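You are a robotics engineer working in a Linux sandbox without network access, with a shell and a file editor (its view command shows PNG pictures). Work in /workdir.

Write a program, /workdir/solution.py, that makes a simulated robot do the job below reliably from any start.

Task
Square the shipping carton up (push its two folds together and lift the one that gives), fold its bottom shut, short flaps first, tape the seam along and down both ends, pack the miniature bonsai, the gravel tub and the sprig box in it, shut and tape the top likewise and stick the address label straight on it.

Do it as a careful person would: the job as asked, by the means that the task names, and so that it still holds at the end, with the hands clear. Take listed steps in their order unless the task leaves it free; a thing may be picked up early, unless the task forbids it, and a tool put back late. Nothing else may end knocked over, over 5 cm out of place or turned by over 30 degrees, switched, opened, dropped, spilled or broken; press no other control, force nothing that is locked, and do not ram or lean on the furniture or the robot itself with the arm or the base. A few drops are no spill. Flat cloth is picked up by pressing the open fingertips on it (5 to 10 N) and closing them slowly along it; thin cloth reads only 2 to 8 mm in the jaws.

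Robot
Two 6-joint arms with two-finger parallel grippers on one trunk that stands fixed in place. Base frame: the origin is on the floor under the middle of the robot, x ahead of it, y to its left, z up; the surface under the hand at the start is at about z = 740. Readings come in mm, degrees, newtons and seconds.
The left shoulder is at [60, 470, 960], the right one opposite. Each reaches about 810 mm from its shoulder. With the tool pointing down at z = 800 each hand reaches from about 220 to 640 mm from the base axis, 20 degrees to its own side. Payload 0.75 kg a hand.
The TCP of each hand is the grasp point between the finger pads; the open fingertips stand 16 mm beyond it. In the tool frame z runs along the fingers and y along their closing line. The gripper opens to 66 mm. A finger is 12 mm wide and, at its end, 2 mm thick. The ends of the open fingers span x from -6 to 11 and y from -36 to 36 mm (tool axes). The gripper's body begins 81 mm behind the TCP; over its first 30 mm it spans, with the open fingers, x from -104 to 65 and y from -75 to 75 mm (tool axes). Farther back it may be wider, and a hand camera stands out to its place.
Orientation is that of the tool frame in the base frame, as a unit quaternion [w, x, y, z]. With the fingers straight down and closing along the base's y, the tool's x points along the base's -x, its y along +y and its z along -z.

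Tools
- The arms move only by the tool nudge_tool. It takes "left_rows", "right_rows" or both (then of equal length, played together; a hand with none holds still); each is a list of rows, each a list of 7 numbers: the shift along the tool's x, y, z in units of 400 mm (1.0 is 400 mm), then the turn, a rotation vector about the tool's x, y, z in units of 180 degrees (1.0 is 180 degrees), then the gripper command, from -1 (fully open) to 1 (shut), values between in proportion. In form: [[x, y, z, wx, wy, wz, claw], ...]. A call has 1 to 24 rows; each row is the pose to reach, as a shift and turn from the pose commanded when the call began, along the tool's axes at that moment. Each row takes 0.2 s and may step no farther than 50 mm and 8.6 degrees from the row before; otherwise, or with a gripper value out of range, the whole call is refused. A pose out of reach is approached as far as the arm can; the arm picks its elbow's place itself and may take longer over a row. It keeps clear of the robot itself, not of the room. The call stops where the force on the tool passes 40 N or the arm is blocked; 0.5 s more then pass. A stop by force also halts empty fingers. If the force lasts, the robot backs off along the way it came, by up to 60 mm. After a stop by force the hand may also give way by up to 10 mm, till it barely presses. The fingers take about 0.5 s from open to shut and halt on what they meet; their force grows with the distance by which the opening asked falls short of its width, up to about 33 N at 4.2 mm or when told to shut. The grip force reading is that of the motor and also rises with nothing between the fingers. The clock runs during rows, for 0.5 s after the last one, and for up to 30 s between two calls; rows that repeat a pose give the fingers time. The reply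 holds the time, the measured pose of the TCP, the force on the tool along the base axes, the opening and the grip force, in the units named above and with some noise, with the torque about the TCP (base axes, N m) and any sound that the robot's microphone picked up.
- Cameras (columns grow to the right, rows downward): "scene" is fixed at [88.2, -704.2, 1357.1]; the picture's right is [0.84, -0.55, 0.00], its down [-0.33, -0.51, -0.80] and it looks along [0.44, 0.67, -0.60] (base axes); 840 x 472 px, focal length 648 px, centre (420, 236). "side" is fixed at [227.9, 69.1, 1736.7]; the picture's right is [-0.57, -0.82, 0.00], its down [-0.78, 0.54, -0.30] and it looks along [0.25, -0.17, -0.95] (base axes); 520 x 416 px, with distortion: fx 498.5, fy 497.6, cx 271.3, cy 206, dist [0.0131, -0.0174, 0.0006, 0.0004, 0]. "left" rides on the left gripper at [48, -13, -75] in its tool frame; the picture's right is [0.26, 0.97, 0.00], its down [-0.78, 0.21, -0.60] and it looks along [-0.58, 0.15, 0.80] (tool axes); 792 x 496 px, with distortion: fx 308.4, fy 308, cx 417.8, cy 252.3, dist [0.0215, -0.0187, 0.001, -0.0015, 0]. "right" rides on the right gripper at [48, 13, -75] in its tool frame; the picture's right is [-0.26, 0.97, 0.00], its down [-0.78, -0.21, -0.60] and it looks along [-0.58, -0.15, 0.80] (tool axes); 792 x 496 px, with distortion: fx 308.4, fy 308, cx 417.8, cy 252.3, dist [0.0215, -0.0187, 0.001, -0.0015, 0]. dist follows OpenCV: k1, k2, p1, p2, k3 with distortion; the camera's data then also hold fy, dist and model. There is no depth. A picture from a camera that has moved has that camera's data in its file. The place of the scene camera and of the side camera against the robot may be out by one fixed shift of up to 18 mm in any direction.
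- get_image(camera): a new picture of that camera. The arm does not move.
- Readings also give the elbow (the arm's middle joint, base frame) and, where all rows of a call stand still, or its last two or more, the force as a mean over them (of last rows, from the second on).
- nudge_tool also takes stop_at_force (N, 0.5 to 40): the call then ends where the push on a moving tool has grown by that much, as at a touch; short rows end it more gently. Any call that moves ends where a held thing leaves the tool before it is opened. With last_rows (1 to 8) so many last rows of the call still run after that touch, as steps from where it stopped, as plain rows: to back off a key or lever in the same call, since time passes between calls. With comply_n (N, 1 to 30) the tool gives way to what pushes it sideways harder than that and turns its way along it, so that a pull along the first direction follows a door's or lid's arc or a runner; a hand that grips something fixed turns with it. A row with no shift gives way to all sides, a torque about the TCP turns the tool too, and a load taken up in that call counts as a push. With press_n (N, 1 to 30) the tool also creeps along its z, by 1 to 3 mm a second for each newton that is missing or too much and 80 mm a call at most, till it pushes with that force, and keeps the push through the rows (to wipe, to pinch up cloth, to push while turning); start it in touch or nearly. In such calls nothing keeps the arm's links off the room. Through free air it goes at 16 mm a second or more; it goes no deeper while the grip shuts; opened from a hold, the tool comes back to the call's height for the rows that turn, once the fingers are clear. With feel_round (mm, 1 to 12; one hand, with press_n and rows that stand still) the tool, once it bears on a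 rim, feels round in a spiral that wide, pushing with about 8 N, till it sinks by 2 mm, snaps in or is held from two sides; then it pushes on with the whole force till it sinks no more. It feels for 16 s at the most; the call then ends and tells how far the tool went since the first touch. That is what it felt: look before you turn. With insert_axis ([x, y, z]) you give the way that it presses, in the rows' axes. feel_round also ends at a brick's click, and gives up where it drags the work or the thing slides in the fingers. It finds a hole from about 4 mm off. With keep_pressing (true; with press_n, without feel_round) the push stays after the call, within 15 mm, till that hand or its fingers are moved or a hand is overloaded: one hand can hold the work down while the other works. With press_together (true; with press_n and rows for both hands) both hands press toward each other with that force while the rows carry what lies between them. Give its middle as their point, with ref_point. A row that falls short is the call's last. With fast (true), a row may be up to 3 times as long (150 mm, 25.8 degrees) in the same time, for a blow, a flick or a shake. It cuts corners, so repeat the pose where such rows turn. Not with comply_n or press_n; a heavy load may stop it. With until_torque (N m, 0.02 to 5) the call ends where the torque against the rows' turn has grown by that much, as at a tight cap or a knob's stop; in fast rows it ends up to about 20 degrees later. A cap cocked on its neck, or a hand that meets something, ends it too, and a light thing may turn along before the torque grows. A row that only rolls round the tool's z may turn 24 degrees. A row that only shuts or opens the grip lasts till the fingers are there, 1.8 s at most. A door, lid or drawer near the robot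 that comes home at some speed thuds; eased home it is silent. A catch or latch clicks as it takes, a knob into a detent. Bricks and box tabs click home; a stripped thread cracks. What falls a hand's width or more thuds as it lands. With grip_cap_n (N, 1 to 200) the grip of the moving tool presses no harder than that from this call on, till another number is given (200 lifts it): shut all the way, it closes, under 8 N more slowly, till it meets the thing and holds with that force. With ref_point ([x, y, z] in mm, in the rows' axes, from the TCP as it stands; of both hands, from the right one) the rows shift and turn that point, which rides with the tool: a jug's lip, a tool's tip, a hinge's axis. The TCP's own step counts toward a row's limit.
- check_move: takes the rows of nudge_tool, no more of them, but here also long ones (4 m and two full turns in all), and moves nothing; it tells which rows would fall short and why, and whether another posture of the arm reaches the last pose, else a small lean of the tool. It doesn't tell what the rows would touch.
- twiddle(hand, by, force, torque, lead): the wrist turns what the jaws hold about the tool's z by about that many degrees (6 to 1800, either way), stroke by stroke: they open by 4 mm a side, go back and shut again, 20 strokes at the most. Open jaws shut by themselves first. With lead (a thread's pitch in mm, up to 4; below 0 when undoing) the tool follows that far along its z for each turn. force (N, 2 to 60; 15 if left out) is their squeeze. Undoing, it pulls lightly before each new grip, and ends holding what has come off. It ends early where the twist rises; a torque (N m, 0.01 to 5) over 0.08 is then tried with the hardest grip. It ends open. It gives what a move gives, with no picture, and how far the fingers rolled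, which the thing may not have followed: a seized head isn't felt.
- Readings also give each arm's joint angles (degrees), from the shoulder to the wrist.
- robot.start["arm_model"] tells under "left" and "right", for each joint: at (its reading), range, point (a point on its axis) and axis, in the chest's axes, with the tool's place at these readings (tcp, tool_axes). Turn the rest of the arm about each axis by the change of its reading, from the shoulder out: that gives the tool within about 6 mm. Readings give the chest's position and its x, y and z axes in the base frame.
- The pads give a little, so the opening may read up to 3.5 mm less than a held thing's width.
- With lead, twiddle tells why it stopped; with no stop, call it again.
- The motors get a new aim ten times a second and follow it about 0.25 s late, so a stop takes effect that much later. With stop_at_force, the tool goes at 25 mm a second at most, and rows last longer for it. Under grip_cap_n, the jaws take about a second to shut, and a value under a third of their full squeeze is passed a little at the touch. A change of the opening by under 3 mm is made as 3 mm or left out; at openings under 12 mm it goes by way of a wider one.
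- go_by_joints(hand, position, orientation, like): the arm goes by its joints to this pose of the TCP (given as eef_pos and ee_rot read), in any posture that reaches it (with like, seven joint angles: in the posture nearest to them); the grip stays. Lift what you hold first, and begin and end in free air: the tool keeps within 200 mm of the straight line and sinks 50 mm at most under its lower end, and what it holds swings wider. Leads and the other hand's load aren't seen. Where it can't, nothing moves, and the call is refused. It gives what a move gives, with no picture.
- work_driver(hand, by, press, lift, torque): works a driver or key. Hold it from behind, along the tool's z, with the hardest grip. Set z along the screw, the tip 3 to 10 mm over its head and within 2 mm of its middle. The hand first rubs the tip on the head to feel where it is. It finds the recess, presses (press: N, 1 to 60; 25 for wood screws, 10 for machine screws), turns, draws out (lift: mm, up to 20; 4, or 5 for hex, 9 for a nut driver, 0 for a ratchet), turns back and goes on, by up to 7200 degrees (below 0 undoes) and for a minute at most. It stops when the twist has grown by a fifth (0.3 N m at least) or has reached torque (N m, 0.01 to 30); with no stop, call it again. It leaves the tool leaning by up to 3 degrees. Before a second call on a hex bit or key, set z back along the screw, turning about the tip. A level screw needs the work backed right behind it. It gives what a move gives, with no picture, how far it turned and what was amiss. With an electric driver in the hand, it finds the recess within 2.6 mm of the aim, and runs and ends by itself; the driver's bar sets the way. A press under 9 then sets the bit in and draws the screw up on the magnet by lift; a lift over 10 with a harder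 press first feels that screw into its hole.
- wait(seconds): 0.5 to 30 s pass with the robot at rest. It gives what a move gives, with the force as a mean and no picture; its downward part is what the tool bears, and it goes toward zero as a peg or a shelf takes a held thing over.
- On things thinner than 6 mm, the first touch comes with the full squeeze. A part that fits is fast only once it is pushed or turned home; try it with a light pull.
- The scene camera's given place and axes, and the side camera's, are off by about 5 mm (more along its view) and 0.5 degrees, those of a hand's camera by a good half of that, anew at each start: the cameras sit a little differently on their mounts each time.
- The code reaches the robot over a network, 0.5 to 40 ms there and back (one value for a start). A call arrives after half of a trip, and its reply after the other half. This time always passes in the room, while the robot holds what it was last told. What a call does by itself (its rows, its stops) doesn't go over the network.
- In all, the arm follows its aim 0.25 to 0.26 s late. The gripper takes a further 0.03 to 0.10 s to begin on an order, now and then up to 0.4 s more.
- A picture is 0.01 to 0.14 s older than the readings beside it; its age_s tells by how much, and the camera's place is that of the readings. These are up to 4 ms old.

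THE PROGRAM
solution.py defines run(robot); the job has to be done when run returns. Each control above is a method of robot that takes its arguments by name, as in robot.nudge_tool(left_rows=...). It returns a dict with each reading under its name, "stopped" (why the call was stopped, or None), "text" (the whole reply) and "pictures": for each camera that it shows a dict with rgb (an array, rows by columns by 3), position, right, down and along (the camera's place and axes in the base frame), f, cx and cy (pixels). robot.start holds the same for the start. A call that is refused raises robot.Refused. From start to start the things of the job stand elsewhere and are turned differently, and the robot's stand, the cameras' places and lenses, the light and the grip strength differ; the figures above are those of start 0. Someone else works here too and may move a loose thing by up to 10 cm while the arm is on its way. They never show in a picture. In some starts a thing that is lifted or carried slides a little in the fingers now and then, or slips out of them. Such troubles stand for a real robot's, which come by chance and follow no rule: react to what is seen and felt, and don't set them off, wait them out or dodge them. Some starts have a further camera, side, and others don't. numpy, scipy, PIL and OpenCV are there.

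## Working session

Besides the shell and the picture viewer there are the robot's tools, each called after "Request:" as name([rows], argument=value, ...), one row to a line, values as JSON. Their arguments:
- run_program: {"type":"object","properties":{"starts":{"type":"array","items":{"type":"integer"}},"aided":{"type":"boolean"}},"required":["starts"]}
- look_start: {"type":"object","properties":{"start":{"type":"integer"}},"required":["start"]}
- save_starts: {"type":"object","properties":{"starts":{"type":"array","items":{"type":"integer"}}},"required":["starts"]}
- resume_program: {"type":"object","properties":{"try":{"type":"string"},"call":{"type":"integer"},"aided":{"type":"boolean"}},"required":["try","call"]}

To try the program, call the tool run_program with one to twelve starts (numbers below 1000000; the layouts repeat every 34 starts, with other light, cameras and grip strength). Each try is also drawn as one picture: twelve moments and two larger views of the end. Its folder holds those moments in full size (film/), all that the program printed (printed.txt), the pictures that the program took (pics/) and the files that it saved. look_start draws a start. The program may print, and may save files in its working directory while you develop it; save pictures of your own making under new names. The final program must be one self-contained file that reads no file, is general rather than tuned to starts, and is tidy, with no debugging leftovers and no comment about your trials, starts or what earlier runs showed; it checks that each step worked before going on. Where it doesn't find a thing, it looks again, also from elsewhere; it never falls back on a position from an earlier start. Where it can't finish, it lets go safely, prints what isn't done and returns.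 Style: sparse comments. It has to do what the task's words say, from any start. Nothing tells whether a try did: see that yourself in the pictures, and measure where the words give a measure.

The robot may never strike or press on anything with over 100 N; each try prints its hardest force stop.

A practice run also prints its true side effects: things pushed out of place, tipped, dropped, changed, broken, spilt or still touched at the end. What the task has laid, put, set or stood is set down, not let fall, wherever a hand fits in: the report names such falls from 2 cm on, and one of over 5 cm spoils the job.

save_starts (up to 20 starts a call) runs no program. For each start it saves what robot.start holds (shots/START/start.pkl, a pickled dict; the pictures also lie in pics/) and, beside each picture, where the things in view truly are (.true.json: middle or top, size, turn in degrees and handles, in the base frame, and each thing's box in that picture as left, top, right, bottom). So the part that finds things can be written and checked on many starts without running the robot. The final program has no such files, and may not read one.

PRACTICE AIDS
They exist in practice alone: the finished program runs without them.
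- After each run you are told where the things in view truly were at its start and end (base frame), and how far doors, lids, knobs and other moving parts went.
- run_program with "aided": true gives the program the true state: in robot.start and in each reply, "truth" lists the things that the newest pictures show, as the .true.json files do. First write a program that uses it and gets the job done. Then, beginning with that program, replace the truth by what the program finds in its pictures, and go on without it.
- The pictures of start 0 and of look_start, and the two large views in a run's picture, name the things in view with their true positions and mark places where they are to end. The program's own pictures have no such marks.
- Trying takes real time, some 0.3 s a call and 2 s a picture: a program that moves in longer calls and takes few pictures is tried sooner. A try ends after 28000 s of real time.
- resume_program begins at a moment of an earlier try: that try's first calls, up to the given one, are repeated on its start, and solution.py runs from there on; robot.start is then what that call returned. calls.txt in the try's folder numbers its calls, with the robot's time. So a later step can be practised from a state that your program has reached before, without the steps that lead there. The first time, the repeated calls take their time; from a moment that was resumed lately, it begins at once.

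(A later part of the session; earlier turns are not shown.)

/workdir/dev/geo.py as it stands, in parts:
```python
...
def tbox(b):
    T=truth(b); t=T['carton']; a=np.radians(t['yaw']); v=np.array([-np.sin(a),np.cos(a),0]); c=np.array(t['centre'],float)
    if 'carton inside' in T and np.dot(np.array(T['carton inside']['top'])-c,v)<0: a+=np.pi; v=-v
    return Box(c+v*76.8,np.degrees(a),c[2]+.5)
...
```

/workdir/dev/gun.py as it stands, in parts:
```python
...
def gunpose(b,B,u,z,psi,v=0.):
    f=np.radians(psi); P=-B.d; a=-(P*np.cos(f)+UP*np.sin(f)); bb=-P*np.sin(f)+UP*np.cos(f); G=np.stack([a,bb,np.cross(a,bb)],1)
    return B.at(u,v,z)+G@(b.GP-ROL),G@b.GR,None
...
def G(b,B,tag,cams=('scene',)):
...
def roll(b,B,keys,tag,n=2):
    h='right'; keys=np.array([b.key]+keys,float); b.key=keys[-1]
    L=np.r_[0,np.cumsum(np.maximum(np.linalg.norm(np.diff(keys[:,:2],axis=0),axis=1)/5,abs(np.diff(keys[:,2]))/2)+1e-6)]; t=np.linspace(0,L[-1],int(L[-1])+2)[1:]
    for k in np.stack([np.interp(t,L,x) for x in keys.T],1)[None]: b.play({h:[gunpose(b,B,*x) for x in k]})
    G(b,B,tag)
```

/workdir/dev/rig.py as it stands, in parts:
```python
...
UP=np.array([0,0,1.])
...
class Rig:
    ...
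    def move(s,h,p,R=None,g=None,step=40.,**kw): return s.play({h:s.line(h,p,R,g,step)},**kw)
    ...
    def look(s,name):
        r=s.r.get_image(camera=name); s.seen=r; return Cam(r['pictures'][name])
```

```bash
cd /workdir && for f in x_sq x_sq2 x_up x_fold x_short x_over x_roll x_cap gun x_tape x_tape2; do echo "#### $f"; cat dev/$f.py; done; cat tmp/gt.py; cat mo last
```

```text
#### x_sq
def corner(R,gap,v):
    return lowtip(R,gap)+R[:,0]*6*np.sign(R[:,0]@v)
def main(b):
    begin(b); c,d,v=cframe(b)
    zl=tilt(v+d*1.0,33); pl=c+d*0-v*142; RL=rolls('left',[pl+UP*40,pl+UP*140],zl,UP); tl=corner(RL,66,v)
    zr=tilt(-d+v*.3,31); pr=c+d*274-v*112; RR=rolls('right',[pr+UP*40,pr+UP*140],zr,UP); tr=lowtip(RR,66)
    b.play({'left':b.jline('left',pl-tl+UP*90,RL,66),'right':b.jline('right',pr-tr+UP*90,RR,66)})
    b.play({'left':b.line('left',pl-tl+UP*10),'right':b.line('right',pr-tr+UP*10)}); b.settle(*HANDS)
    b.play({'left':b.line('left',pl-tl-UP*8,step=5),'right':b.line('right',pr-tr-UP*8,step=5)}); S(b,'table')
    z={h:tipz(b,h)-TABLE for h in HANDS}; print(z); pl=pl+UP*z['left']-tl; pr=pr+UP*z['right']-tr
    b.play({'left':b.line('left',pl+UP*6,step=5)}); b.settle('left',tol=.7)
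    b.move('left',pl+UP*6+v*19,step=4); S(b,'in','left'); print(tipz(b,'left')-TABLE-z['left'])
    b.move('left',pl-UP*2+v*20,step=3); S(b,'pin','left'); print(tipz(b,'left')-TABLE-z['left'])
    b.move('right',pr-UP*2,step=4); b.move('right',pr-UP*2-d*24,step=4); S(b,'under','right'); print(tipz(b,'right')-TABLE-z['right'])
    for t in (4,8,12,16,20):
        a=np.radians(t); b.move('right',pr-d*(24+min(t,12)*.8+142*(1-np.cos(a)))+UP*138*np.sin(a),step=4); S(b,f't{t}','left')
    b.move('left',pl+UP*7+v*16,step=3); b.move('left',pl+UP*7-v*15,step=5); S(b,'lout','left')
    b.move('right',pr+UP*8-d*24,step=5); b.move('right',pr+UP*8+d*5,step=5); S(b,'rout','left'); b.wait(10); S(b,'wait','scene')
#### x_sq2
def fold(c,d,t): a=np.radians(t); return c+d*(110+150*np.cos(a))+UP*(3.5+150*np.sin(a))
def main(b):
    b.look('scene'); c,d,v=cframe(b); pr,RR=b.aim('right'); pl,RL=b.aim('left')
    for k in (1,2):
        b.move('right',pr+UP*9*k-d*4*k,step=4); S(b,'more','left')
    b.move('right',pr-UP*22+d*4,step=6)
    b.play({'left':b.line('left',pl+UP*9,step=5)+b.line('left',pl+UP*12-v*25,start=(pl+UP*9,RL),step=9)})
    b.move('right',pr-UP*30+d*40,step=8); S(b,'free','scene'); c,d,v=cframe(b)
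    b.play({h:b.line(h,b.aim(h)[0]+UP*110) for h in HANDS})
    zl=tilt(d,41); pl=c-d*122+UP*1-zl*16; RL=frame(zl,UP); RL=RL if RL[:,0]@v>0 else frame(zl,-UP)
    zr=tilt(-d,80); pr=c+d*285+UP*5-zr*16; RR=rolls('right',[pr],zr,v)
    if RR[:,0]@d>0: RR=frame(zr,-RR[:,1])
    b.play({'left':b.jline('left',pl+UP*80,RL,0),'right':b.jline('right',pr+UP*80,RR,66)})
    b.play({'left':b.line('left',pl),'right':b.line('right',pr)}); b.settle(*HANDS); S(b,'set','scene')
    pl=pl+d*12; b.move('left',pl,step=6)
    def at(t,over): return fold(c,d,t)+d*(8-over)-UP*min(17,150*np.sin(np.radians(t))-3)-zr*16
    b.move('right',at(7,0),step=6); S(b,'touch','scene')
    for t,o in ((8,8),(10,14),(15,16),(25,14),(45,10),(70,8),(90,6),(100,6)):
        b.push['left']=d*min(o,10)*.6
        b.play({'right':b.line('right',at(t,o),step=8),'left':[b.aim('left')+(None,)]}); S(b,f't{t}','scene')
    b.push['left']=np.zeros(3)
    b.play({'right':b.line('right',at(100,-60),step=10),'left':b.line('left',pl-d*20)}); S(b,'rel','scene')
#### x_up
def fold(c,d,t): a=np.radians(t); return c+d*(110+150*np.cos(a))+UP*(3.5+150*np.sin(a))
def main(b):
    b.look('scene'); c,d,v=cframe(b); pr,RR=b.aim('right'); pl,RL=b.aim('left'); b.push['left']=np.zeros(3); b.wait(4)
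    f0=fold(c,d,98); P=[]
    for t in range(93,39,-5):
        M=ex(-v*np.radians(24*np.clip((75-t)/30,0,1))*np.sign(np.cross(v,UP)@-d)); P.append((fold(c,d,t)+d*(98-t)*.3+M@(pr-f0),M@RR,None))
    b.play({'right':P,'left':[(pl,RL,None)]})
    b.play({'right':b.line('right',b.aim('right')[0]+d*40+UP*90),'left':b.line('left',pl-d*20+UP*150)}); S(b,'free','scene')
    c,d,v,th=tube(b); th=th if th<70 else 46; c[2]=TABLE; a=np.radians(th); u=150*np.cos(a); mid=c+d*u/2+UP*(3.5+75*np.sin(a))
    z=tilt(v+d*.75,8); g=c+d*(u-62)-v*120+UP*(12+150*np.sin(a)); end=np.array([385,-5,740+132.])
    def make(s):
        R=frame(z,UP*s); P=[(g-z*42,R,46),(g,R,46)]
        for t in np.linspace(0,1,14)[1:]:
            f=t*np.pi/2; M=ex(-d*f); m=mid+(end-mid)*t; m[2]=TABLE+132*np.sin(f)+(mid[2]-TABLE)*np.cos(f)+min(t*30,8)
            P.append((m+M@(g-mid),M@R,0))
        return P
    P=pick_roll('left',make); print(th,path_margin('left',P),P[-1][0])
    b.jmove('left',P[0][0]+UP*50,P[0][1],46); b.move('left',P[0][0]); b.settle('left'); b.move('left',g,step=15); b.grip('left',0,4); S(b,'pinch','scene')
    b.play({'left':P[2:8]}); S(b,'half','scene'); b.play({'left':P[8:]}); S(b,'up','scene')
    b.move('left',P[-1][0]-UP*7); S(b,'down','scene')
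    c,d,v,th=tube(b); z=tilt(-d,55); g=c+d*72; g[2]=TABLE+264-14
    if c[2]<800: g=end+d*20-v*54+UP*118; th=46
    R=rolls('right',[g,g-z*60],z,v); b.jmove('right',g-z*70,R,44); b.settle('right'); b.move('right',g,step=15); b.grip('right',0,4); S(b,'both','scene')
    pl,RL=b.aim('left'); e=lambda t:150*(d*np.cos(np.radians(t))+v*np.sin(np.radians(t)))
    def to(t0,t1): b.play({h:[(p+s*(e(t)-e(th)),Q,None) for t in np.linspace(t0,t1,7)[1:]] for h,p,Q,s in(('left',pl,RL,.4),('right',g,R,-.6))}); S(b,f't{t1}','scene')
    to(th,90); to(90,120); to(120,148); b.wait(3); to(148,100)
    b.grip('right',44); S(b,'rel','scene'); b.grip('left',44); S(b,'rel','scene')
#### x_fold
def main(b):
    b.look('scene'); B=tbox(b); B.c+=B.d*3; K={'left':'k','right':'f'}
    def lg(h,a,off=5):
        R=orient(B.head-42+12*a/90,40+6*a/90,0) if h=='left' else orient(B.head+90,48+10*a/90,90)
        return tip(B.flap(K[h],a,np.interp(a,[0,90],[64,54]),off,-45),R),R,0
    b.play({h:b.line(h,b.aim(h)[0]+UP*80+B.d*30*SIDE[h]) for h in HANDS})
    b.play({h:b.jline(h,lg(h,0,25)[0]+UP*60,lg(h,0)[1],0) for h in HANDS})
    b.play({h:b.line(h,lg(h,0,14)[0]) for h in HANDS}); b.settle(*HANDS); S(b,'set','scene')
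    for a0,a1 in((0,15),(15,30),(30,55),(55,80),(80,95)):
        for h in HANDS: b.push[h]=(B.flap(K[h],a1,0,0)-B.flap(K[h],a1,0,1))*min(5,2+a1/15)
        b.play({h:[lg(h,a) for a in np.linspace(a0,a1,5)] for h in HANDS}); S(b,f'a{a1}','scene')
    b.look('left'); b.look('right')
#### x_short
def main(b):
    b.look('scene'); B=tbox(b); B.c+=B.d*3
    b.play({h:b.line(h,b.aim(h)[0]+UP*60+B.d*25*SIDE[h]) for h in HANDS})
    def p1(h,a,dz=0):
        R=orient(B.head+(0 if h=='left' else 180),12*a/60,-90 if h=='left' else 90); return edge(B,h[0],a,R)+UP*dz,R,0
    b.play({h:b.jline(h,*p1(h,0,45)) for h in HANDS}); b.play({h:b.line(h,p1(h,0,6)[0]) for h in HANDS}); b.settle(*HANDS); S(b,'set','scene')
    for a in (0,8,16,26,40,60):
        b.play({h:b.line(h,*p1(h,a,-2 if a==0 else -5),step=4) for h in HANDS}); S(b,f'a{a}','scene')
    b.play({h:[p1(h,a,4) for a in(50,40,30,20)]+[p1(h,10,40)] for h in HANDS}); S(b,'rel','scene'); B=tbox(b)
    def short(h,a,off=5):
        R=orient(B.head+(0 if h=='left' else 177),52+22*a/135,-120 if h=='left' else 120); return tip(B.flap(h[0],a,np.interp(a,[50,100],[60,44]),off),R),R,0
    b.play({h:b.jline(h,short(h,15,20)[0]+UP*50,short(h,15)[1],0) for h in HANDS})
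    b.play({h:b.line(h,short(h,15,20)[0]) for h in HANDS}); b.settle(*HANDS); S(b,'set','scene')
    for a0,a1 in((15,50),(50,90),(90,120),(120,145)):
        b.play({h:[short(h,a) for a in np.linspace(a0,a1,6)] for h in HANDS}); S(b,f'a{a1}','scene')
    b.wait(2); b.play({h:[short(h,a) for a in np.linspace(145,70,6)] for h in HANDS})
    b.play({h:b.line(h,b.aim(h)[0]+UP*70) for h in HANDS}); S(b,'short','scene')
#### x_over
def main(b):
    b.look('scene'); B=tbox(b); B.c+=B.d*3
    def short(h,a,off=5):
        o=B.side(h[0])[0]; t=np.radians(np.interp(a,[60,100,135,165],[30,28,15,5])); R=frame(-UP*np.cos(t)-o*np.sin(t),o)@rz(np.radians(-30 if h=='left' else -150))
        return tip(B.flap(h[0],a,np.interp(a,[90,150],[46,40]),off),R),R,0
    b.play({h:b.jline(h,short(h,60)[0]+UP*40,short(h,60)[1],0) for h in HANDS})
    for top,hold in((145,25),(170,2)):
        b.play({h:b.line(h,*short(h,60)) for h in HANDS}); b.settle(*HANDS)
        for h in HANDS: b.push[h]=B.side(h[0])[0]*2-UP*2
        b.play({h:[short(h,a) for a in np.linspace(60,top,14)] for h in HANDS}); S(b,f'a{top}','scene')
        b.wait(hold); S(b,'held','scene')
        for h in HANDS: b.push[h]=np.zeros(3)
        b.play({h:[short(h,a) for a in np.linspace(top,50,10)] for h in HANDS}); S(b,'short','scene'); b.wait(8); S(b,'later','scene')
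#### x_roll
def pinch_pose(B,k,a,back=0.,r=57.,lean=15.):
    o=B.side(k)[0]; al,le=np.radians([a,lean]); up=UP*np.cos(al)-o*np.sin(al); z=B.d*np.cos(le)-up*np.sin(le)
    R=frame(z,np.cross(up,B.d)); return B.flap(k,a,r,0,-84)-z*back,R
def crease(b,B,k,to=None):
    h='left'; world(b,B); then=[pinch_pose(to or B,k,a) for a in range(0,71,10)]; print(posture(h,then)); travel(b,h,*pinch_pose(B,k,0,65),40,then); b.move(h,*pinch_pose(B,k,0,50)); b.settle(h); S(b,'pre','left',[h])
    b.move(h,*pinch_pose(B,k,0),step=15); b.settle(h); b.grip(h,0,4); S(b,'pinch','scene',[h]); print(b.last['left_opening'])
    if to:
        B=to; b.move(h,*pinch_pose(B,k,0),step=12); b.settle(h); S(b,'moved','scene',[h])
    axis=np.cross(UP,-B.side(k)[0])
    for a0,a1 in((0,20),(20,45),(45,70)):
        b.push[h]=-UP*8; b.twist[h]=axis*(.6-8*.057*np.sin(np.radians(a1)))
        b.play({h:[pinch_pose(B,k,a)+(0,) for a in np.linspace(a0,a1,7)[1:]]}); S(b,f'a{a1}','scene',[h]); print(b.last['left_opening'],b.last['left_torque'])
    b.wait(15); b.push[h]=np.zeros(3); b.twist[h]=np.zeros(3)
    b.play({h:[pinch_pose(B,k,a)+(0,) for a in np.linspace(70,40,6)[1:]]}); b.grip(h,24); S(b,'open','scene',[h])
    b.move(h,*pinch_pose(B,k,40,65),step=15); S(b,'out','scene',[h]); return B
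def main(b):
    b.look('scene'); B=tbox(b); B.c+=B.d*3
    b.play({h:b.line(h,b.aim(h)[0]+UP*80+B.d*30*SIDE[h]) for h in HANDS})
    world(b,B); travel(b,'right',np.array([400,-470,1000.]),orient(0,60,0))
    B=crease(b,B,'k',Box((372,-166),-50,871.5)); crease(b,B,'f'); b.look('side')
#### x_cap
def capture(b,B,a0=36):
    h='left'
    def hold(a,dz=0):
        al=np.radians(a); g=np.clip(2*(76.8-70*np.sin(al)+1.75*np.cos(al)),14,66); R=orient(B.head,np.interp(a,[55,90],[17,23]),0)
        z=55.7+min(76.3,(76.8-g/2)/np.sin(al))*np.cos(al)+1.75
        return B.at(-50,0,z+dz)-R[:,2]*16-R[:,0]*6,R,g
    world(b,B,118); path=[hold(a) for a in range(a0,91,6)]; print(posture(h,path))
    travel(b,h,*hold(a0,35),path); b.move(h,*hold(a0,4)); b.settle(h); S(b,'over','left',[h])
    for a1,a2,F in((a0,50,4),(50,68,9),(68,90,13)):
        b.push[h]=-UP*F; b.play({h:[hold(a) for a in np.linspace(a1,a2,7)[1:]]}); S(b,f'a{a2}','scene',[h])
def pick_gun(b,c,yaw):
    h='right'; G0=rz(np.radians(yaw)); p=np.array(c)+G0@[-42,-17,2]; o=[]
    for be in range(50,86,7):
        for ro in(-12,-6,0,6,12):
            R=G0@rx(np.radians(ro))@frame([np.cos(np.radians(be)),0,-np.sin(np.radians(be))],[0,-1,0])
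            m,q=posture(h,[(p+UP*z,R) for z in(0,60,160)]); o.append((min(m,10)-abs(ro)*.3-(be-50)*.1,be,ro,R))
    _,be,ro,R=max(o,key=lambda x:x[0]); print(be,ro); b.home=(p,R)
    travel(b,h,p+UP*80,R,50,[(p,R),(p+UP*160,R)]); b.move(h,p+UP*35); b.settle(h); b.move(h,p,step=12); b.settle(h); b.grip(h,0,5); S(b,'grip','right',[h])
    b.push[h]=UP*3; b.move(h,p+UP*80,step=15); b.move(h,p+UP*160,step=15); S(b,'gun','scene',[h]); b.look('right'); print(truth(b).get('red tape gun'),b.last['right_opening'])
def main(b):
    b.look('scene'); B=tbox(b); capture(b,B); b.look('side'); world(b,B,60); pick_gun(b,(464,-456,769),10); gun_in_hand(b); print(b.GP,b.GR*100); S(b,'end')
#### gun
ROL=np.array([144,-50,0.])
def gun_in_hand(b):
    t=truth(b)['red tape gun']; p,R=b.pose('right'); y=-R[:,1]; a=unit(np.array(t['centre'])-t['handles'][0]-17*y); y=unit(y-a*(a@y))
    G=np.stack([a,y,np.cross(a,y)],1); b.GP=G.T@(p-t['centre']); b.GR=G.T@R
    if np.linalg.norm(b.GP-[-42,-15,0])>25: print('nominal grip'); b.GP=np.array([-42,-15,0.]); b.GR=frame([.786,0,-.618],[0,-1,0])
    balls=np.array([(-130,-17,0,20),(-90,-17,0,20),(41,10,0,62),(100,-20,0,35),(140,-40,0,32)],float); balls[:,:3]=(balls[:,:3]-b.GP)@b.GR; b.load={'right':balls}
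def gunpose(b,B,u,z,psi,v=0.):
    f=np.radians(psi); P=-B.d; a=-(P*np.cos(f)+UP*np.sin(f)); bb=-P*np.sin(f)+UP*np.cos(f); G=np.stack([a,bb,np.cross(a,bb)],1)
    return B.at(u,v,z)+G@(b.GP-ROL),G@b.GR,None
def roller(b,B):
    p,R=b.pose('right'); x=p+R@b.GR.T@(ROL-b.GP)-B.c; return np.array([x@B.d,x@B.v,x[2]])
def G(b,B,tag,cams=('scene',)):
    for c in cams: b.look(c)
    snap(b); T=truth(b); F=b.force('right'); c=T.get('carton'); g=T.get('red tape gun'); I=lambda x:','.join('%d'%round(v) for v in x)
    new={n:t for n,t in T.items() if 'tape' in n and 'gun' not in n or 'strip' in n}
    tr=''
    if g:
        y=-b.pose('right')[1][:,1]; a=unit(np.array(g['centre'])-g['handles'][0]-17*y); x=g['centre']+a*144-50*unit(y-a*(a@y))-B.c; tr='('+I([x@B.d,x@B.v,x[2]])+')'
    print(tag,'#%d'%ncall(b),'rol',I(roller(b,B)),tr,'F',I([F@B.d,F@B.v,F[2]]),'L',I(b.force('left')),I(b.miss('left')),c and f"C{I(c['centre'])} y{c['yaw']:.0f} t{c['tilt']}",
      ' '.join('%.0f'%T[n]['now'] for n in T if n.startswith(('front','back')) and 'flap' in n),new or '',[l for l in b.last['text'].split('\n') if 'sound' in l or 'hear' in l or 'micro' in l] or '')
def roll(b,B,keys,tag,n=2):
    h='right'; keys=np.array([b.key]+keys,float); b.key=keys[-1]
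    L=np.r_[0,np.cumsum(np.maximum(np.linalg.norm(np.diff(keys[:,:2],axis=0),axis=1)/5,abs(np.diff(keys[:,2]))/2)+1e-6)]; t=np.linspace(0,L[-1],int(L[-1])+2)[1:]
    for k in np.stack([np.interp(t,L,x) for x in keys.T],1)[None]: b.play({h:[gunpose(b,B,*x) for x in k]})
    G(b,B,tag)
#### x_tape
def roll(b,B,keys,tag,n=2):
    h='right'; keys=np.array([b.key]+keys,float); b.key=keys[-1]
    L=np.r_[0,np.cumsum(np.maximum(np.linalg.norm(np.diff(keys[:,:2],axis=0),axis=1)/5,abs(np.diff(keys[:,2]))/2)+1e-6)]; t=np.linspace(0,L[-1],int(L[-1])+2)[1:]
    for k in np.stack([np.interp(t,L,x) for x in keys.T],1)[None]: b.play({h:[gunpose(b,B,*x) for x in k]})
    G(b,B,tag)
def main(b):
    h='right'; b.look('scene'); gun_in_hand(b); B=tbox(b); B.c+=B.d*3; top=57.2
    b.push['left']=-UP*8; RL=orient(B.head,45,0); b.move('left',B.at(-58,0,top+2)-RL[:,2]*16-RL[:,0]*6,RL,30); G(b,B,'L45')
    b.move(h,*gunpose(b,B,140,-3,148)); b.settle(h,most=3); b.key=(140,-3,148); G(b,B,'near')
    roll(b,B,[(112,-3,148)],'touch'); roll(b,B,[(112,25,148)],'wall'); roll(b,B,[(112,50,148)],'wall')
    roll(b,B,[(111,top+9,146),(104,top+8,138)],'corner'); roll(b,B,[(98,top+1,130)],'c2'); b.look('left')
    roll(b,B,[(70,top+1,118)],'top'); roll(b,B,[(30,top+1,104)],'top'); b.look('left'); roll(b,B,[(-15,top+1,90)],'top'); G(b,B,'half',['side','left','scene'])
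#### x_tape2
def main(b):
    h='right'; b.look('scene'); B=tbox(b); B.c+=B.d*3; top=57.2
    p,R=b.aim('left'); b.push['left']=np.zeros(3); b.move('left',p+UP*14,step=8); S(b,'up','scene',['left'])
    RL=orient(B.head-42,48,0); at=lambda z:B.at(-52,57,top+z)-RL[:,2]*16-RL[:,0]*6
    print(posture('left',[(at(0),RL)])); b.move('left',at(16),RL,30,step=20); b.move('left',at(3)); b.settle('left'); b.push['left']=-UP*10; b.move('left',at(0)); S(b,'steady','scene',['left'])
    for u,psi in((-46,85),(-65,75),(-83,64),(-101,54)): roll(b,B,[(u,top-8,psi)],'top')
    roll(b,B,[(-104,top+5,37)],'lean'); roll(b,B,[(-122,top+4,36),(-121,top-8,36)],'round'); b.push['left']=-UP*10-B.d*3
    for z in(-9,-28,-47): roll(b,B,[(-102,top+z,36)],'wall')
    for psi in(44,50,56,62): roll(b,B,[(-106,top-47,psi)],f'cut{psi}')
    b.push['left']=-UP*10; roll(b,B,[(-150,top-40,55),(-150,top+60,60)],'off'); b.move(h,*gunpose(b,B,150,top+120,110)); G(b,B,'away',['side','scene'])
    b.push['left']=np.zeros(3); b.move('left',at(60)); b.wait(3); G(b,B,'free',['left','side','scene'])
import sys,glob
for f in('base','rig','aid','geo','gun'): exec(open(f'/workdir/dev/{f}.py').read())
L=load(glob.glob(f'/workdir/runs/{sys.argv[1]}*')[0]); dq=np.array(DQ[7]['right'])
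for i,(n,kw,r) in enumerate(L):
    if 'right_joint angles' in r: rd=r
    if n!='get_image' or kw['camera']!='scene': continue
    T={t['name']:t for t in r['truth']}; g=T.get('red tape gun')
    if not g or g['tilt']==0: continue
    t=T['shipping carton']; a=np.radians(t['yaw']); B=Box(np.array(t['centre'])+76.8*np.array([-np.sin(a),np.cos(a),0]),t['yaw'],t['centre'][2]+.5); M=np.stack([B.d,B.v,UP])
    p,R=fk('right',q6(rd,'right')+dq); y=-R[:,1]; c=np.array(g['centre']); hd=np.array(g['handles'][0])
    a=unit(c-hd-17*y); yy=unit(y-a*(a@y)); G=np.stack([a,yy,np.cross(a,yy)],1)
    print(i,'rol',M@(c+G@ROL-B.c),'a',M@a*100,'GP',G.T@(p-c),'beta %.0f'%np.degrees(np.arccos(a@R[:,2])),'a.y %.1f'%np.degrees(a@y),'y',M@y*100,'o',rd['right_opening'],g['yaw'],g['tilt'])
#!/usr/bin/env python3
# mo PATTERN[,PATTERN] [cols] [tilewidth] [crop x0,y0,x1,y1 | -] [slice a:b:c] [run offset or name]
import sys,glob,cv2,numpy as np,os
a=sys.argv[1:]+[None]*6; cv2.imwrite("/workdir/tmp/m.png",np.zeros((8,8,3),np.uint8))
runs=sorted(glob.glob('/workdir/runs/*'))
d=runs[-1] if not a[5] else (runs[-int(a[5])] if a[5].isdigit() else '/workdir/runs/'+a[5])
fs=sorted(set(f for p in a[0].split(',') for f in (glob.glob(f'{d}/film/*.png') if p=='film' else glob.glob(f'{d}/{p[1:]}*.*g') if p[0]=='@' else glob.glob(f'{d}/pics/*{p}*.png'))))
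if a[4] and a[4]!='-': fs=fs[slice(*[int(x) if x else None for x in a[4].split(':')])]
cols=int(a[1] or 4); W=int(a[2] or 400); o=[]
for f in fs:
    im=cv2.imread(f)
    if a[3] and a[3]!='-': x0,y0,x1,y1=map(int,a[3].split(',')); im=im[y0:y1,x0:x1]
    im=cv2.resize(im,(W,int(W*im.shape[0]/im.shape[1])),interpolation=cv2.INTER_AREA if W<im.shape[1] else cv2.INTER_CUBIC)
    cv2.putText(im,os.path.basename(f)[:-4],(2,12),0,.42,(0,0,0),3); cv2.putText(im,os.path.basename(f)[:-4],(2,12),0,.42,(0,255,255),1); o.append(im)
H=max(i.shape[0] for i in o); o=[np.pad(i,((0,H-i.shape[0]),(0,0),(0,0))) for i in o]
while len(o)%cols and len(o)>cols: o.append(o[0]*0)
im=np.vstack([np.hstack(o[i:i+cols]) for i in range(0,len(o),cols)]); cv2.imwrite('/workdir/tmp/m.png',im); print(d,len(fs),im.shape)
#!/bin/bash
d=$(ls -d /workdir/runs/* | tail -${1:-1} | head -1); echo $d; grep -v '^ *$' $d/out.txt | cut -c1-${2:-220}
```

```bash
cd /workdir && ./last; python3 tmp/gt.py 062; ls runs | tail -5; cat runs/062_start7/calls.txt | tail -50 | cut -c1-150
```

```text
/workdir/runs/062_start7
up #338 l:329,-112,952 e1,3,-8 F0,2,-3 | kb90.3 kt0.2 fb90.3 lb90.1 lt-0.1 lw87.5 rb90.2 rw87.5 C311,-212,871 y-49 t90 
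(np.float64(31.48350074777985), array([ 52.4,  38.5,  63.9,  34.2,  47.9, -55.2]))
steady #346 l:379,-82,948 e0,-1,3 F-1,3,22 | kb90.3 kt-1.2 fb90.3 lb90.0 lt-0.1 lw87.5 rb90.1 rw87.5 C309,-213,871 y-49 t90 
top #348 rol -53,8,62 (-57,5,66) F 1,-4,-2 L -2,4,23 0,-1,3 C309,-213,871 y-49 t90 90 90 -1  ['heard: rip']
top #350 rol -69,6,63 (-73,-1,66) F 2,-3,0 L 0,4,23 0,-1,3 C309,-213,871 y-49 t90 90 90 -2  
top #352 rol -82,8,63 (-84,0,67) F 3,-4,2 L -2,4,24 0,-1,3 C309,-213,871 y-49 t90 90 90 -2  ['heard: rip']
top #354 rol -97,5,62 (-94,-5,67) F 3,-4,1 L 0,2,22 0,-1,3 C309,-213,871 y-49 t90 90 90 -2  ['heard: rip']
lean #356 rol -108,-2,62 (-106,-11,69) F 5,-3,-4 L -1,3,23 0,-1,3 C309,-214,871 y-49 t90 90 90 -2  
round #358 rol -125,-3,48 (-125,-12,53) F -1,1,-2 L 0,4,23 0,-1,3 C309,-214,871 y-49 t90 90 90 -2  
wall #360 rol -118,-4,43 (-123,-11,42) F -10,4,-3 L 0,3,22 0,-2,3 C309,-214,871 y-49 t90 90 90 -2  
wall #362 rol -117,-5,26 (-124,-12,24) F -3,-1,-2 L 1,4,22 0,-2,3 C309,-214,871 y-49 t90 90 90 -2  
wall #364 rol -116,-5,8 (-123,-14,6) F -3,-1,-3 L -1,4,24 0,-2,3 C309,-214,871 y-49 t90 90 90 -2  
cut44 #366 rol -116,-4,7 (-123,-13,6) F -8,5,-5 L -1,4,23 0,-2,3 C309,-214,871 y-49 t90 90 90 -2  
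cut50 #368 rol -119,-4,8 (-125,-12,8) F -7,4,-4 L -1,3,23 0,-2,3 C309,-214,871 y-49 t90 90 90 -2  ['heard: snap']
cut56 #370 rol -121,-4,8 (-129,-12,9) F -6,5,-2 L 0,3,23 0,-2,3 C309,-214,871 y-49 t90 90 90 -2  
cut62 #372 rol -124,-3,9 (-132,-11,11) F -7,3,-4 L -1,4,22 0,-2,3 C309,-214,871 y-49 t90 90 90 -2  
off #375 rol -156,-2,117 (-165,-9,119) F 2,-2,-7 L 0,3,23 0,-2,3 C309,-214,871 y-49 t90 90 90 -2  
away #378 rol 151,1,183 (146,-9,189) F -5,-4,-9 L -1,3,23 0,-2,3 C309,-214,871 y-49 t90 90 90 -2  
free #383 rol 151,2,184 (147,-7,188) F -4,-5,-8 L 0,0,-2 -4,-2,-9 C309,-211,871 y-49 t90 90 90 -1  
1 rol [-21.6   2.2  66.4] a [-30.3   0.  -95.3] GP [-44.5 -16.9  -5.2] beta 47 a.y -1.2 y [ 95.9  -0.8 -28.3] o 21.8 130.0 90
3 rol [-22.3   1.5  66.4] a [-30.3   0.  -95.3] GP [-44.8 -17.   -5.5] beta 47 a.y -1.1 y [ 95.9  -0.9 -28.4] o 21.8 129.0 90
11 rol [-22.4   2.9  66.4] a [-30.3   0.  -95.3] GP [-44.3 -16.4  -5.5] beta 47 a.y -1.1 y [ 95.9  -0.9 -28.4] o 21.8 129.0 90
13 rol [-53.9   6.9  66.5] a [   2.1    2.2 -100. ] GP [-44.2 -18.2  -5.3] beta 46 a.y -1.5 y [99.9 -0.3  4.8] o 21.8 -10.0 91
15 rol [-70.1   0.8  66.4] a [ 20.2  -0.4 -97.9] GP [-45.3 -18.8  -5.3] beta 47 a.y -1.4 y [97.4 -0.1 22.6] o 21.8 -47.0 90
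17 rol [-81.4   1.8  66.6] a [ 40.2  -1.2 -91.6] GP [-45.9 -20.   -4.6] beta 48 a.y -0.8 y [91.  -0.7 41.5] o 21.8 -50.0 90
19 rol [-91.3  -3.3  67.2] a [ 57.8  -3.6 -81.5] GP [-46.  -20.7  -4.6] beta 48 a.y 0.7 y [82.3 -1.8 56.8] o 21.8 -52.0 89
21 rol [-103.7   -8.7   68.5] a [ 77.9  -5.2 -62.5] GP [-46.6 -22.5  -3.4] beta 48 a.y 0.5 y [63.2  0.1 77.5] o 21.8 -53.0 89
23 rol [-123.    -9.8   53. ] a [ 78.2  -5.9 -62.1] GP [-46.2 -22.6  -3.9] beta 48 a.y -0.3 y [61.8  0.5 78.6] o 21.8 -53.0 88
25 rol [-121.2   -8.6   41.7] a [ 74.9  -3.3 -66.2] GP [-47.2 -22.9  -3.2] beta 47 a.y -2.8 y [62.5  1.3 78. ] o 21.9 -52.0 88
27 rol [-121.4  -10.3   23.8] a [ 74.   -3.9 -67.2] GP [-46.6 -22.8  -3.5] beta 48 a.y -3.3 y [62.8  0.4 77.8] o 21.9 -52.0 89
29 rol [-121.3  -12.6    5.9] a [ 74.   -5.4 -67.1] GP [-46.6 -22.8  -3.5] beta 48 a.y -3.2 y [62.9  0.7 77.8] o 21.9 -52.0 88
31 rol [-120.7  -10.4    6.3] a [ 65.6  -5.8 -75.3] GP [-47.1 -22.1  -3.9] beta 48 a.y -2.8 y [72.1  0.5 69.3] o 21.9 -53.0 88
33 rol [-123.1   -9.6    8. ] a [ 57.3  -4.8 -81.8] GP [-46.5 -21.3  -3.8] beta 48 a.y -2.6 y [79.2  0.4 61. ] o 21.9 -53.0 88
35 rol [-126.7  -10.2    9.3] a [ 47.9  -4.7 -87.6] GP [-46.1 -21.2  -4.1] beta 48 a.y -2.7 y [85.4  0.9 52. ] o 21.9 -54.0 88
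37 rol [-129.9   -8.9   11.4] a [ 38.   -3.9 -92.4] GP [-45.1 -20.9  -4.3] beta 47 a.y -2.8 y [90.5  1.1 42.5] o 21.9 -55.0 88
40 rol [-163.1   -7.5  118.9] a [ 42.   -4.2 -90.6] GP [-45.  -21.8  -4.9] beta 47 a.y -3.4 y [88.1  0.4 47.3] o 21.9 -54.0 88
43 rol [147.8  -6.8 189.2] a [-37.8  -2.9 -92.5] GP [-47.  -16.8  -6.8] beta 47 a.y -2.0 y [ 93.9  -0.2 -34.5] o 21.8 135.0 89
48 rol [151.5  -6.9 188.5] a [-37.2  -2.1 -92.8] GP [-47.1 -17.   -7.1] beta 47 a.y -1.6 y [ 93.8  -0.1 -34.7] o 21.8 134.0 89
058_start7
059_start7
060_start7
061_start7
062_start7
334 412.5 s nudge_tool
335 412.5 s get_image
336 412.6 s get_image
337 413.7 s nudge_tool
338 413.7 s get_image
339 415.7 s nudge_tool
340 416.4 s nudge_tool
341 417.1 s nudge_tool
342 417.9 s nudge_tool
343 418.6 s nudge_tool
344 419.3 s nudge_tool
345 420.0 s nudge_tool
346 420.1 s get_image
347 422.8 s nudge_tool
348 422.8 s get_image
349 424.6 s nudge_tool
350 424.6 s get_image
351 426.3 s nudge_tool
352 426.3 s get_image
353 428.1 s nudge_tool
354 428.1 s get_image
355 430.4 s nudge_tool
356 430.4 s get_image
357 432.4 s nudge_tool
358 432.4 s get_image
359 433.8 s nudge_tool
360 433.8 s get_image
361 435.1 s nudge_tool
362 435.1 s get_image
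363 436.5 s nudge_tool
364 436.5 s get_image
365 438.0 s nudge_tool
366 438.0 s get_image
367 439.4 s nudge_tool
368 439.4 s get_image
369 440.7 s nudge_tool
370 440.7 s get_image
371 442.1 s nudge_tool
372 442.1 s get_image
373 445.6 s nudge_tool
374 449.0 s nudge_tool
375 449.0 s get_image
376 452.0 s nudge_tool
377 452.1 s get_image
378 452.1 s get_image
379 453.2 s nudge_tool
380 456.7 s wait
381 456.7 s get_image
382 456.8 s get_image
383 456.8 s get_image
```

```bash
cd /workdir && ./last 2 | cut -c1-140; ./last 3 | cut -c1-140; ./last 4 | tail -22 | cut -c1-140
```

```text
/workdir/runs/061_start7
A #311 rol 97,8,61 (94,2,66) F 4,3,2 L 0,2,15 3,2,1 C310,-212,871 y-49 t90 90 90 -0  
A #313 rol 86,8,58 (82,3,65) F 4,4,2 L 0,2,15 3,2,1 C310,-212,871 y-49 t90 90 90 -0  ['heard: rip']
A #315 rol 74,8,58 (69,4,67) F 4,3,2 L -1,1,16 3,2,1 C310,-212,871 y-49 t90 90 90 -0  ['heard: rip']
A #317 rol 62,7,58 (57,3,66) F 2,4,2 L 0,2,16 3,2,1 C310,-212,871 y-49 t90 90 90 -0  
A #319 rol 50,8,58 (43,3,67) F 3,3,1 L -2,1,16 3,2,1 C310,-212,871 y-49 t90 90 90 -0  ['heard: rip']
cut #321 rol 55,4,68 (53,0,76) F -1,-2,-1 L -2,2,16 3,2,1 C310,-212,871 y-49 t90 90 90 -0  
up #323 rol 39,3,85 (37,-1,91) F 3,5,-2 L 0,2,16 3,2,1 C310,-212,871 y-49 t90 90 90 -0  
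down #325 rol 36,8,62 (36,4,66) F 0,0,3 L 0,1,16 3,2,1 C310,-212,871 y-49 t90 90 90 -0  
B #327 rol 25,8,61 (22,5,67) F 2,3,1 L -2,1,16 3,2,1 C310,-212,871 y-49 t90 90 90 -0  ['heard: rip']
B #329 rol 15,7,61 (11,5,67) F 2,4,1 L 0,1,15 3,2,1 C310,-212,871 y-49 t90 90 90 -0  ['heard: rip']
B #331 rol 4,6,61 (1,3,66) F 3,3,1 L -2,2,16 3,2,1 C310,-212,871 y-49 t90 90 90 -0  
B #333 rol -9,7,60 (-12,4,67) F 2,4,1 L -1,1,16 3,2,1 C310,-212,871 y-49 t90 90 90 -0  ['heard: rip']
B #335 rol -22,8,60 (-25,2,66) F 2,3,1 L -1,1,16 3,2,1 C310,-212,871 y-49 t90 90 90 -0  ['heard: rip']
cut #337 rol -9,18,99 (-12,-1,109) F 2,-4,17 L -1,4,17 5,3,1 C313,-210,871 y-49 t90 90 90 2  
up #339 rol -19,2,108 (-19,-9,113) F -1,1,-7 L -1,2,16 3,2,1 C311,-212,871 y-49 t90 90 90 1  
away #342 rol 199,0,132 (199,-10,136) F -6,-5,-6 L -2,2,16 3,2,1 C311,-212,871 y-49 t90 90 90 1  ['heard: snap']
/workdir/runs/060_start7
L45 #295 rol 145,-10,-12 (146,-12,-12) F 0,-1,-5 L 0,4,16 3,2,1 C310,-212,871 y-49 t90 90 90 1  
near #298 rol 140,-1,-3 (141,-3,-3) F 5,4,-6 L -1,2,16 3,2,1 C310,-212,871 y-49 t90 90 90 1  
touch #300 rol 124,0,-4 (124,-2,-3) F 10,3,-6 L -2,3,16 3,2,1 C310,-212,871 y-49 t90 90 90 1  
wall #302 rol 124,1,23 (125,-1,23) F 4,1,-8 L -2,3,15 3,2,1 C310,-212,871 y-49 t90 90 90 1  ['heard: rip']
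wall #304 rol 123,1,49 (125,0,47) F 3,1,-7 L -2,3,16 3,2,1 C310,-212,871 y-49 t90 90 90 1  
corner #306 rol 104,2,67 (105,0,66) F 6,5,-5 L 0,2,16 3,2,1 C310,-212,871 y-49 t90 90 90 -0  ['heard: snap, rip']
c2 #308 rol 98,4,66 (99,2,68) F 5,4,-1 L -1,0,15 3,2,1 C310,-212,871 y-49 t90 90 90 -0  
top #311 rol 69,4,64 (71,3,66) F 3,3,-2 L 0,2,16 3,2,1 C310,-212,871 y-49 t90 90 90 -0  
top #313 rol 28,4,64 (29,4,66) F 2,4,-2 L -1,2,15 3,2,1 C310,-212,871 y-49 t90 90 90 -0  
top #316 rol -22,5,63 (-21,3,67) F 1,0,-6 L -1,2,16 3,2,1 C310,-212,871 y-49 t90 90 90 -0  ['heard: snap, rip']
half #319 rol -22,5,63 (-21,3,67) F 1,0,-6 L -1,2,16 3,2,1 C310,-212,871 y-49 t90 90 90 -0  ['heard: snap, rip']
{'name': 'red tape gun', 'centre': [466.0, -459.0, 928.0], 'size': [307.0, 125.0, 58.0], 'yaw': 10.0, 'tilt': 7, 'foot_top_z': [884.0, 972.0
[-43.2 -13.   -2.9] [[  68.3    0.    73. ]
 [  -0.  -100.     0. ]
 [  73.    -0.   -68.3]]
end #287 l:330,-115,943 e2,0,3 F-2,4,23 r:426,-479,929 e0,1,-2 F0,0,-8 | kb90.3 kt0.5 fb90.3 lb90.0 lt-0.1 lw87.4 rb90.2 rw87.4 C311,-212,87
(np.float64(27.278116851346823), array([-13.4,  42.7,  72.6,  66.7,  86. , -48.9]))
near #292 rol 150,-1,-6 F -2,0,-6 L -2,3,23 2,0,3 C311,-212,871 y-49 t90 90 90 0  
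{'name': 'red tape gun', 'centre': [560.0, -388.0, 895.0], 'size': [307.0, 125.0, 58.0], 'yaw': 134.0, 'tilt': 88, 'foot_top_z': [759.0, 103
[-47.9 -15.7  -6.8] [[  67.8    0.    73.5]
 [   0.  -100.     0. ]
 [  73.5   -0.   -67.8]]
touch #294 rol 127,0,0 F 8,4,-6 L -1,4,22 2,0,3 C311,-212,871 y-49 t90 90 90 0  
z0 #296 rol 127,-1,2 F 9,2,-6 L -1,4,23 2,0,3 C311,-212,871 y-49 t90 90 90 0  ['heard: rip']
z18 #298 rol 126,-2,19 F 5,0,-7 L -1,4,23 2,0,3 C311,-212,871 y-49 t90 90 90 0  ['heard: rip']
z36 #300 rol 126,-2,37 F 6,0,-7 L -2,4,24 2,0,3 C311,-212,871 y-49 t90 90 90 0  
z54 #302 rol 125,-1,54 F 6,0,-7 L -2,3,24 2,0,3 C311,-212,871 y-49 t90 90 90 0  ['heard: rip']
c30 #304 rol 120,-3,66 F 9,4,-3 L -1,3,22 2,0,3 C311,-212,871 y-49 t90 90 90 0  ['heard: rip']
c60 #306 rol 119,-3,65 F 8,4,-3 L -1,3,23 2,-1,3 C311,-212,871 y-49 t90 90 90 0  
c90 #308 rol 118,-3,64 F 5,3,-3 L -2,3,23 2,-1,3 C311,-212,871 y-49 t90 90 90 0  
u80 #310 rol 79,-2,67 F 4,5,-2 L -1,1,22 3,-1,3 C311,-212,871 y-49 t90 90 90 0  
u40 #312 rol 37,-3,66 F 3,4,-2 L -1,2,23 3,-1,3 C311,-212,871 y-49 t90 90 90 0  
u-10 #314 rol -14,-4,64 F 1,0,-6 L -2,2,23 3,-1,3 C311,-212,871 y-49 t90 90 90 0  ['heard: snap']
```

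```bash
cd /workdir && cat > dev/x_tape3.py <<'E'
def main(b):
    h='right'; b.look('scene'); B=tbox(b); B.c+=B.d*3+B.v*8; top=57.2
    b.push['left']=-UP*10-B.d*3
    for z,u in((-9,-100),(-10,-92),(-11,-84),(-20,-86),(-30,-86),(-40,-86),(-48,-86)): roll(b,B,[(u,top+z,32)],'wall')
    for psi in(40,46,52): roll(b,B,[(-100,top-47,psi)],f'cut{psi}')
    b.push['left']=-UP*10; roll(b,B,[(-150,top-40,55),(-150,top+60,60)],'off'); b.move(h,*gunpose(b,B,150,top+120,110)); G(b,B,'away',['side','scene','left'])
E
./mk dev/gun.py+dev/x_tape3.py 062 358
```

```text
dry ok, calls 28
```

Request:
resume_program(try="062_start7", call=358, aided=true)

```text
start 7: the program ran to its end; ended at 455 s after 28 calls; force stops 0; side effects: post carton back bottom is still touched; post gun is still touched; picture: runs/063_start7/film.png
truly, at the start (base frame, mm): shipping carton middle [450.0, -55.0, 742.0], turned -90.0 degrees; miniature bonsai middle [456.0, 315.0, 783.0], turned -162.0 degrees; shipping carton inside top [400.0, -55.0, 818.0], turned -90.0 degrees; gravel tub middle [312.0, 283.0, 771.0], turned 174.0 degrees; sprig box middle [315.0, 152.0, 757.0], turned -12.0 degrees; address label middle [555.0, 220.0, 815.0], turned -90.0 degrees; shipping carton front bottom flap middle [356.0, -55.0, 742.0], turned to 0.0 degrees (shut 90.0, open 0.0); shipping carton left bottom flap middle [360.0, -20.0, 748.0], turned to 0.0 degrees (shut 90.0, open 0.0); shipping carton back bottom flap middle [356.0, -205.0, 751.0], turned to 0.0 degrees (shut 90.0, open 0.0); shipping carton left wall middle [450.0, -20.0, 748.0], turned to 2.0 degrees (shut 90.0, open 0.0); shipping carton back wall middle [450.0, -205.0, 751.0], turned to 178.0 degrees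 (shut 90.0, open 0.0); label feeder middle [581.0, 220.0, 777.0], turned -90.0 degrees; shipping carton left top flap middle [540.0, -20.0, 748.0], turned to 0.0 degrees (shut 90.0, open 0.0); shipping carton front top flap middle [544.0, -55.0, 742.0], turned to 0.0 degrees (shut 90.0, open 0.0); shipping carton back top flap middle [544.0, -205.0, 751.0], turned to 0.0 degrees (shut 90.0, open 0.0); red tape gun middle [464.0, -456.0, 769.0], turned 10.0 degrees
truly, at the end (base frame, mm): shipping carton middle [309.0, -214.0, 871.0], turned -49.0 degrees; miniature bonsai middle [456.0, 315.0, 783.0], turned -162.0 degrees; shipping carton inside top [367.0, -164.0, 921.0], turned -49.0 degrees; gravel tub middle [312.0, 283.0, 771.0], turned 174.0 degrees; sprig box middle [266.0, 163.0, 757.0], turned -20.0 degrees; address label middle [555.0, 220.0, 815.0], turned -90.0 degrees; shipping carton back bottom flap middle [400.0, -143.0, 927.0], turned to 90.3 degrees (shut 90.0, open 0.0); shipping carton left bottom flap middle [320.0, -111.0, 923.0], turned to 90.0 degrees (shut 90.0, open 0.0); red tape gun middle [534.0, -351.0, 1171.0], turned 134.0 degrees; shipping carton back wall middle [429.0, -119.0, 871.0], turned to 92.5 degrees (shut 90.0, open 0.0); shipping carton left wall middle [296.0, -81.0, 871.0], turned to 87.5 degrees (shut 90.0, open 0.0); shipping carton front bottom flap middle [338.0, -189.0, 927.0], turned to 90.3 degrees (shut 90.0, open 0.0); shipping carton right bottom flap middle [418.0, -221.0, 923.0], turned to 90.0 degrees (shut 90.0, open 0.0); shipping carton back top flap middle [430.0, -118.0, 778.0], turned to -1.8 degrees (shut 90.0, open 0.0); shipping carton left top flap middle [296.0, -81.0, 781.0], turned to -0.1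 degrees (shut 90.0, open 0.0); shipping carton right wall middle [442.0, -251.0, 871.0], turned to 87.5 degrees (shut 90.0, open 0.0)
truly, parts that move: shipping carton front bottom flap turns from 90 (shut) to 0 (open) degrees: 0 at the start, 0 to 90.3 on the way, 90.3 at the end; shipping carton left bottom flap turns from 90 (shut) to 0 (open) degrees: 0 at the start, 0 to 90.1 on the way, 90 at the end; shipping carton back bottom flap turns from 90 (shut) to 0 (open) degrees: 0 at the start, 0 to 90.3 on the way, 90.3 at the end; shipping carton left wall turns from 90 (shut) to 0 (open) degrees: 2 at the start, 2 to 87.5 on the way, 87.5 at the end; shipping carton back wall turns from 90 (shut) to 0 (open) degrees: 178 at the start, 92.5 to 178 on the way, 92.5 at the end; shipping carton left top flap turns from 90 (shut) to 0 (open) degrees: 0 at the start, -0.1 to 0 on the way, -0.1 at the end; shipping carton front top flap turns from 90 (shut) to 0 (open) degrees: 0 at the start, 0 to 0 on the way, 0 at the end; shipping carton back top flap turns from 90 (shut) to 0 (open) degrees: 0 at the start, -1.8 to 0.2 on the way, -1.8 at the end
```

```bash
cd /workdir && ./last
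```

```text
/workdir/runs/063_start7
wall #361 rol -115,-3,43 (-124,-12,39) F -7,3,-4 L 1,3,22 0,-1,3 C309,-214,871 y-49 t90 90 90 -2  ['heard: rip']
wall #363 rol -111,-5,39 (-124,-15,30) F -10,4,-5 L 0,3,22 0,-1,3 C309,-214,871 y-49 t90 90 90 -2  
wall #365 rol -106,-5,40 (-123,-18,28) F -10,3,-3 L 1,2,23 0,-1,3 C309,-214,871 y-49 t90 90 90 -2  
wall #367 rol -105,-5,33 (-123,-16,21) F -3,0,-3 L 2,0,24 0,-1,3 C309,-214,871 y-49 t90 90 90 -2  
wall #369 rol -106,-5,23 (-123,-16,11) F -3,1,-3 L 1,3,23 0,-1,3 C309,-214,871 y-49 t90 90 90 -2  ['heard: rip']
wall #371 rol -106,-5,14 (-123,-18,2) F -4,1,-1 L 0,3,23 0,-1,3 C309,-214,871 y-49 t90 90 90 -2  
wall #373 rol -105,-5,5 (-124,-18,-7) F -4,1,-2 L 1,3,24 0,-1,3 C309,-214,871 y-49 t90 90 90 -2  
cut40 #375 rol -105,-3,6 (-123,-15,-3) F -5,3,-5 L 0,3,24 0,-1,3 C309,-214,871 y-49 t90 90 90 -2  
cut46 #377 rol -106,-3,7 (-128,-15,0) F -5,3,-4 L 1,3,23 0,-1,3 C309,-214,871 y-49 t90 90 90 -2  
cut52 #379 rol -109,-3,8 (-132,-15,2) F -4,3,-4 L 1,1,22 0,-1,3 C309,-214,871 y-49 t90 90 90 -2  
off #382 rol -156,-1,119 (-176,-13,117) F 1,-3,-8 L 1,1,23 0,-1,3 C309,-214,871 y-49 t90 90 90 -2  ['heard: snap']
away #386 rol 154,0,180 (148,-7,184) F -4,-3,-9 L -1,2,23 0,-1,3 C309,-214,871 y-49 t90 90 90 -2  
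```

```bash
cd /workdir && python3 tmp/gt.py 063 | cut -c1-130; ./mo side,scene,left 3 560 - -3:
```

```text
1 rol [-123.    -9.8   53. ] a [ 78.2  -5.9 -62.1] GP [-46.2 -22.6  -3.9] beta 48 a.y -0.3 y [61.8  0.5 78.6] o 21.8 -53.0 88
3 rol [-120.8   -4.2   38.8] a [ 76.6  -4.4 -64.1] GP [-47.2 -23.2  -3.8] beta 48 a.y -4.3 y [58.2  0.3 81.3] o 22.2 -52.0 89
5 rol [-120.7   -7.1   30.3] a [ 75.2  -5.3 -65.7] GP [-47.5 -22.8  -3.3] beta 49 a.y -6.0 y [57.5  1.2 81.8] o 22.7 -53.0 89
7 rol [-119.6  -10.    28.4] a [ 73.5  -5.5 -67.5] GP [-47.3 -23.7  -3.9] beta 50 a.y -7.5 y [57.5  1.7 81.8] o 23.4 -53.0 89
9 rol [-119.7   -8.3   21.4] a [ 73.5  -5.4 -67.5] GP [-47.5 -23.5  -3.6] beta 49 a.y -7.5 y [57.4  1.3 81.9] o 23.4 -53.0 89
11 rol [-119.6   -8.    11. ] a [ 73.2  -4.8 -68. ] GP [-47.4 -23.2  -3.7] beta 49 a.y -7.6 y [57.7  1.1 81.6] o 23.4 -53.0 89
13 rol [-119.6   -9.8    2.1] a [ 73.2  -6.2 -67.9] GP [-47.4 -23.6  -3.1] beta 50 a.y -7.5 y [57.8  0.9 81.6] o 23.4 -53.0 89
15 rol [-120.7   -9.7   -7.4] a [ 72.7  -6.1 -68.4] GP [-47.1 -22.8  -3.5] beta 50 a.y -7.9 y [57.8  0.8 81.6] o 23.4 -53.0 89
17 rol [-120.3   -7.    -2.8] a [ 65.3  -7.8 -75.4] GP [-46.6 -23.   -3.8] beta 49 a.y -7.4 y [66.5 -0.1 74.7] o 23.4 -56.0 88
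19 rol [-125.2   -6.7   -0.4] a [ 55.9  -7.7 -82.5] GP [-45.9 -22.2  -3.9] beta 49 a.y -7.9 y [74.2  0.1 67. ] o 23.4 -56.0 88
21 rol [-129.5   -7.4    2.3] a [ 47.   -7.6 -87.9] GP [-46.1 -21.6  -3.9] beta 50 a.y -7.7 y [81.1  0.2 58.6] o 23.4 -57.0 88
24 rol [-172.8   -4.7  117.4] a [ 35.9  -6.  -93.1] GP [-46.7 -22.5  -4.7] beta 49 a.y -6.8 y [88.3  0.  46.9] o 23.4 -59.0 87
27 rol [151.8   0.1 184.5] a [-37.2  -2.  -92.8] GP [-47.9 -16.9  -6.7] beta 47 a.y -1.7 y [ 93.9  -0.9 -34.5] o 21.9 134.0 89
/workdir/runs/063_start7 3 (448, 1680, 3)
```

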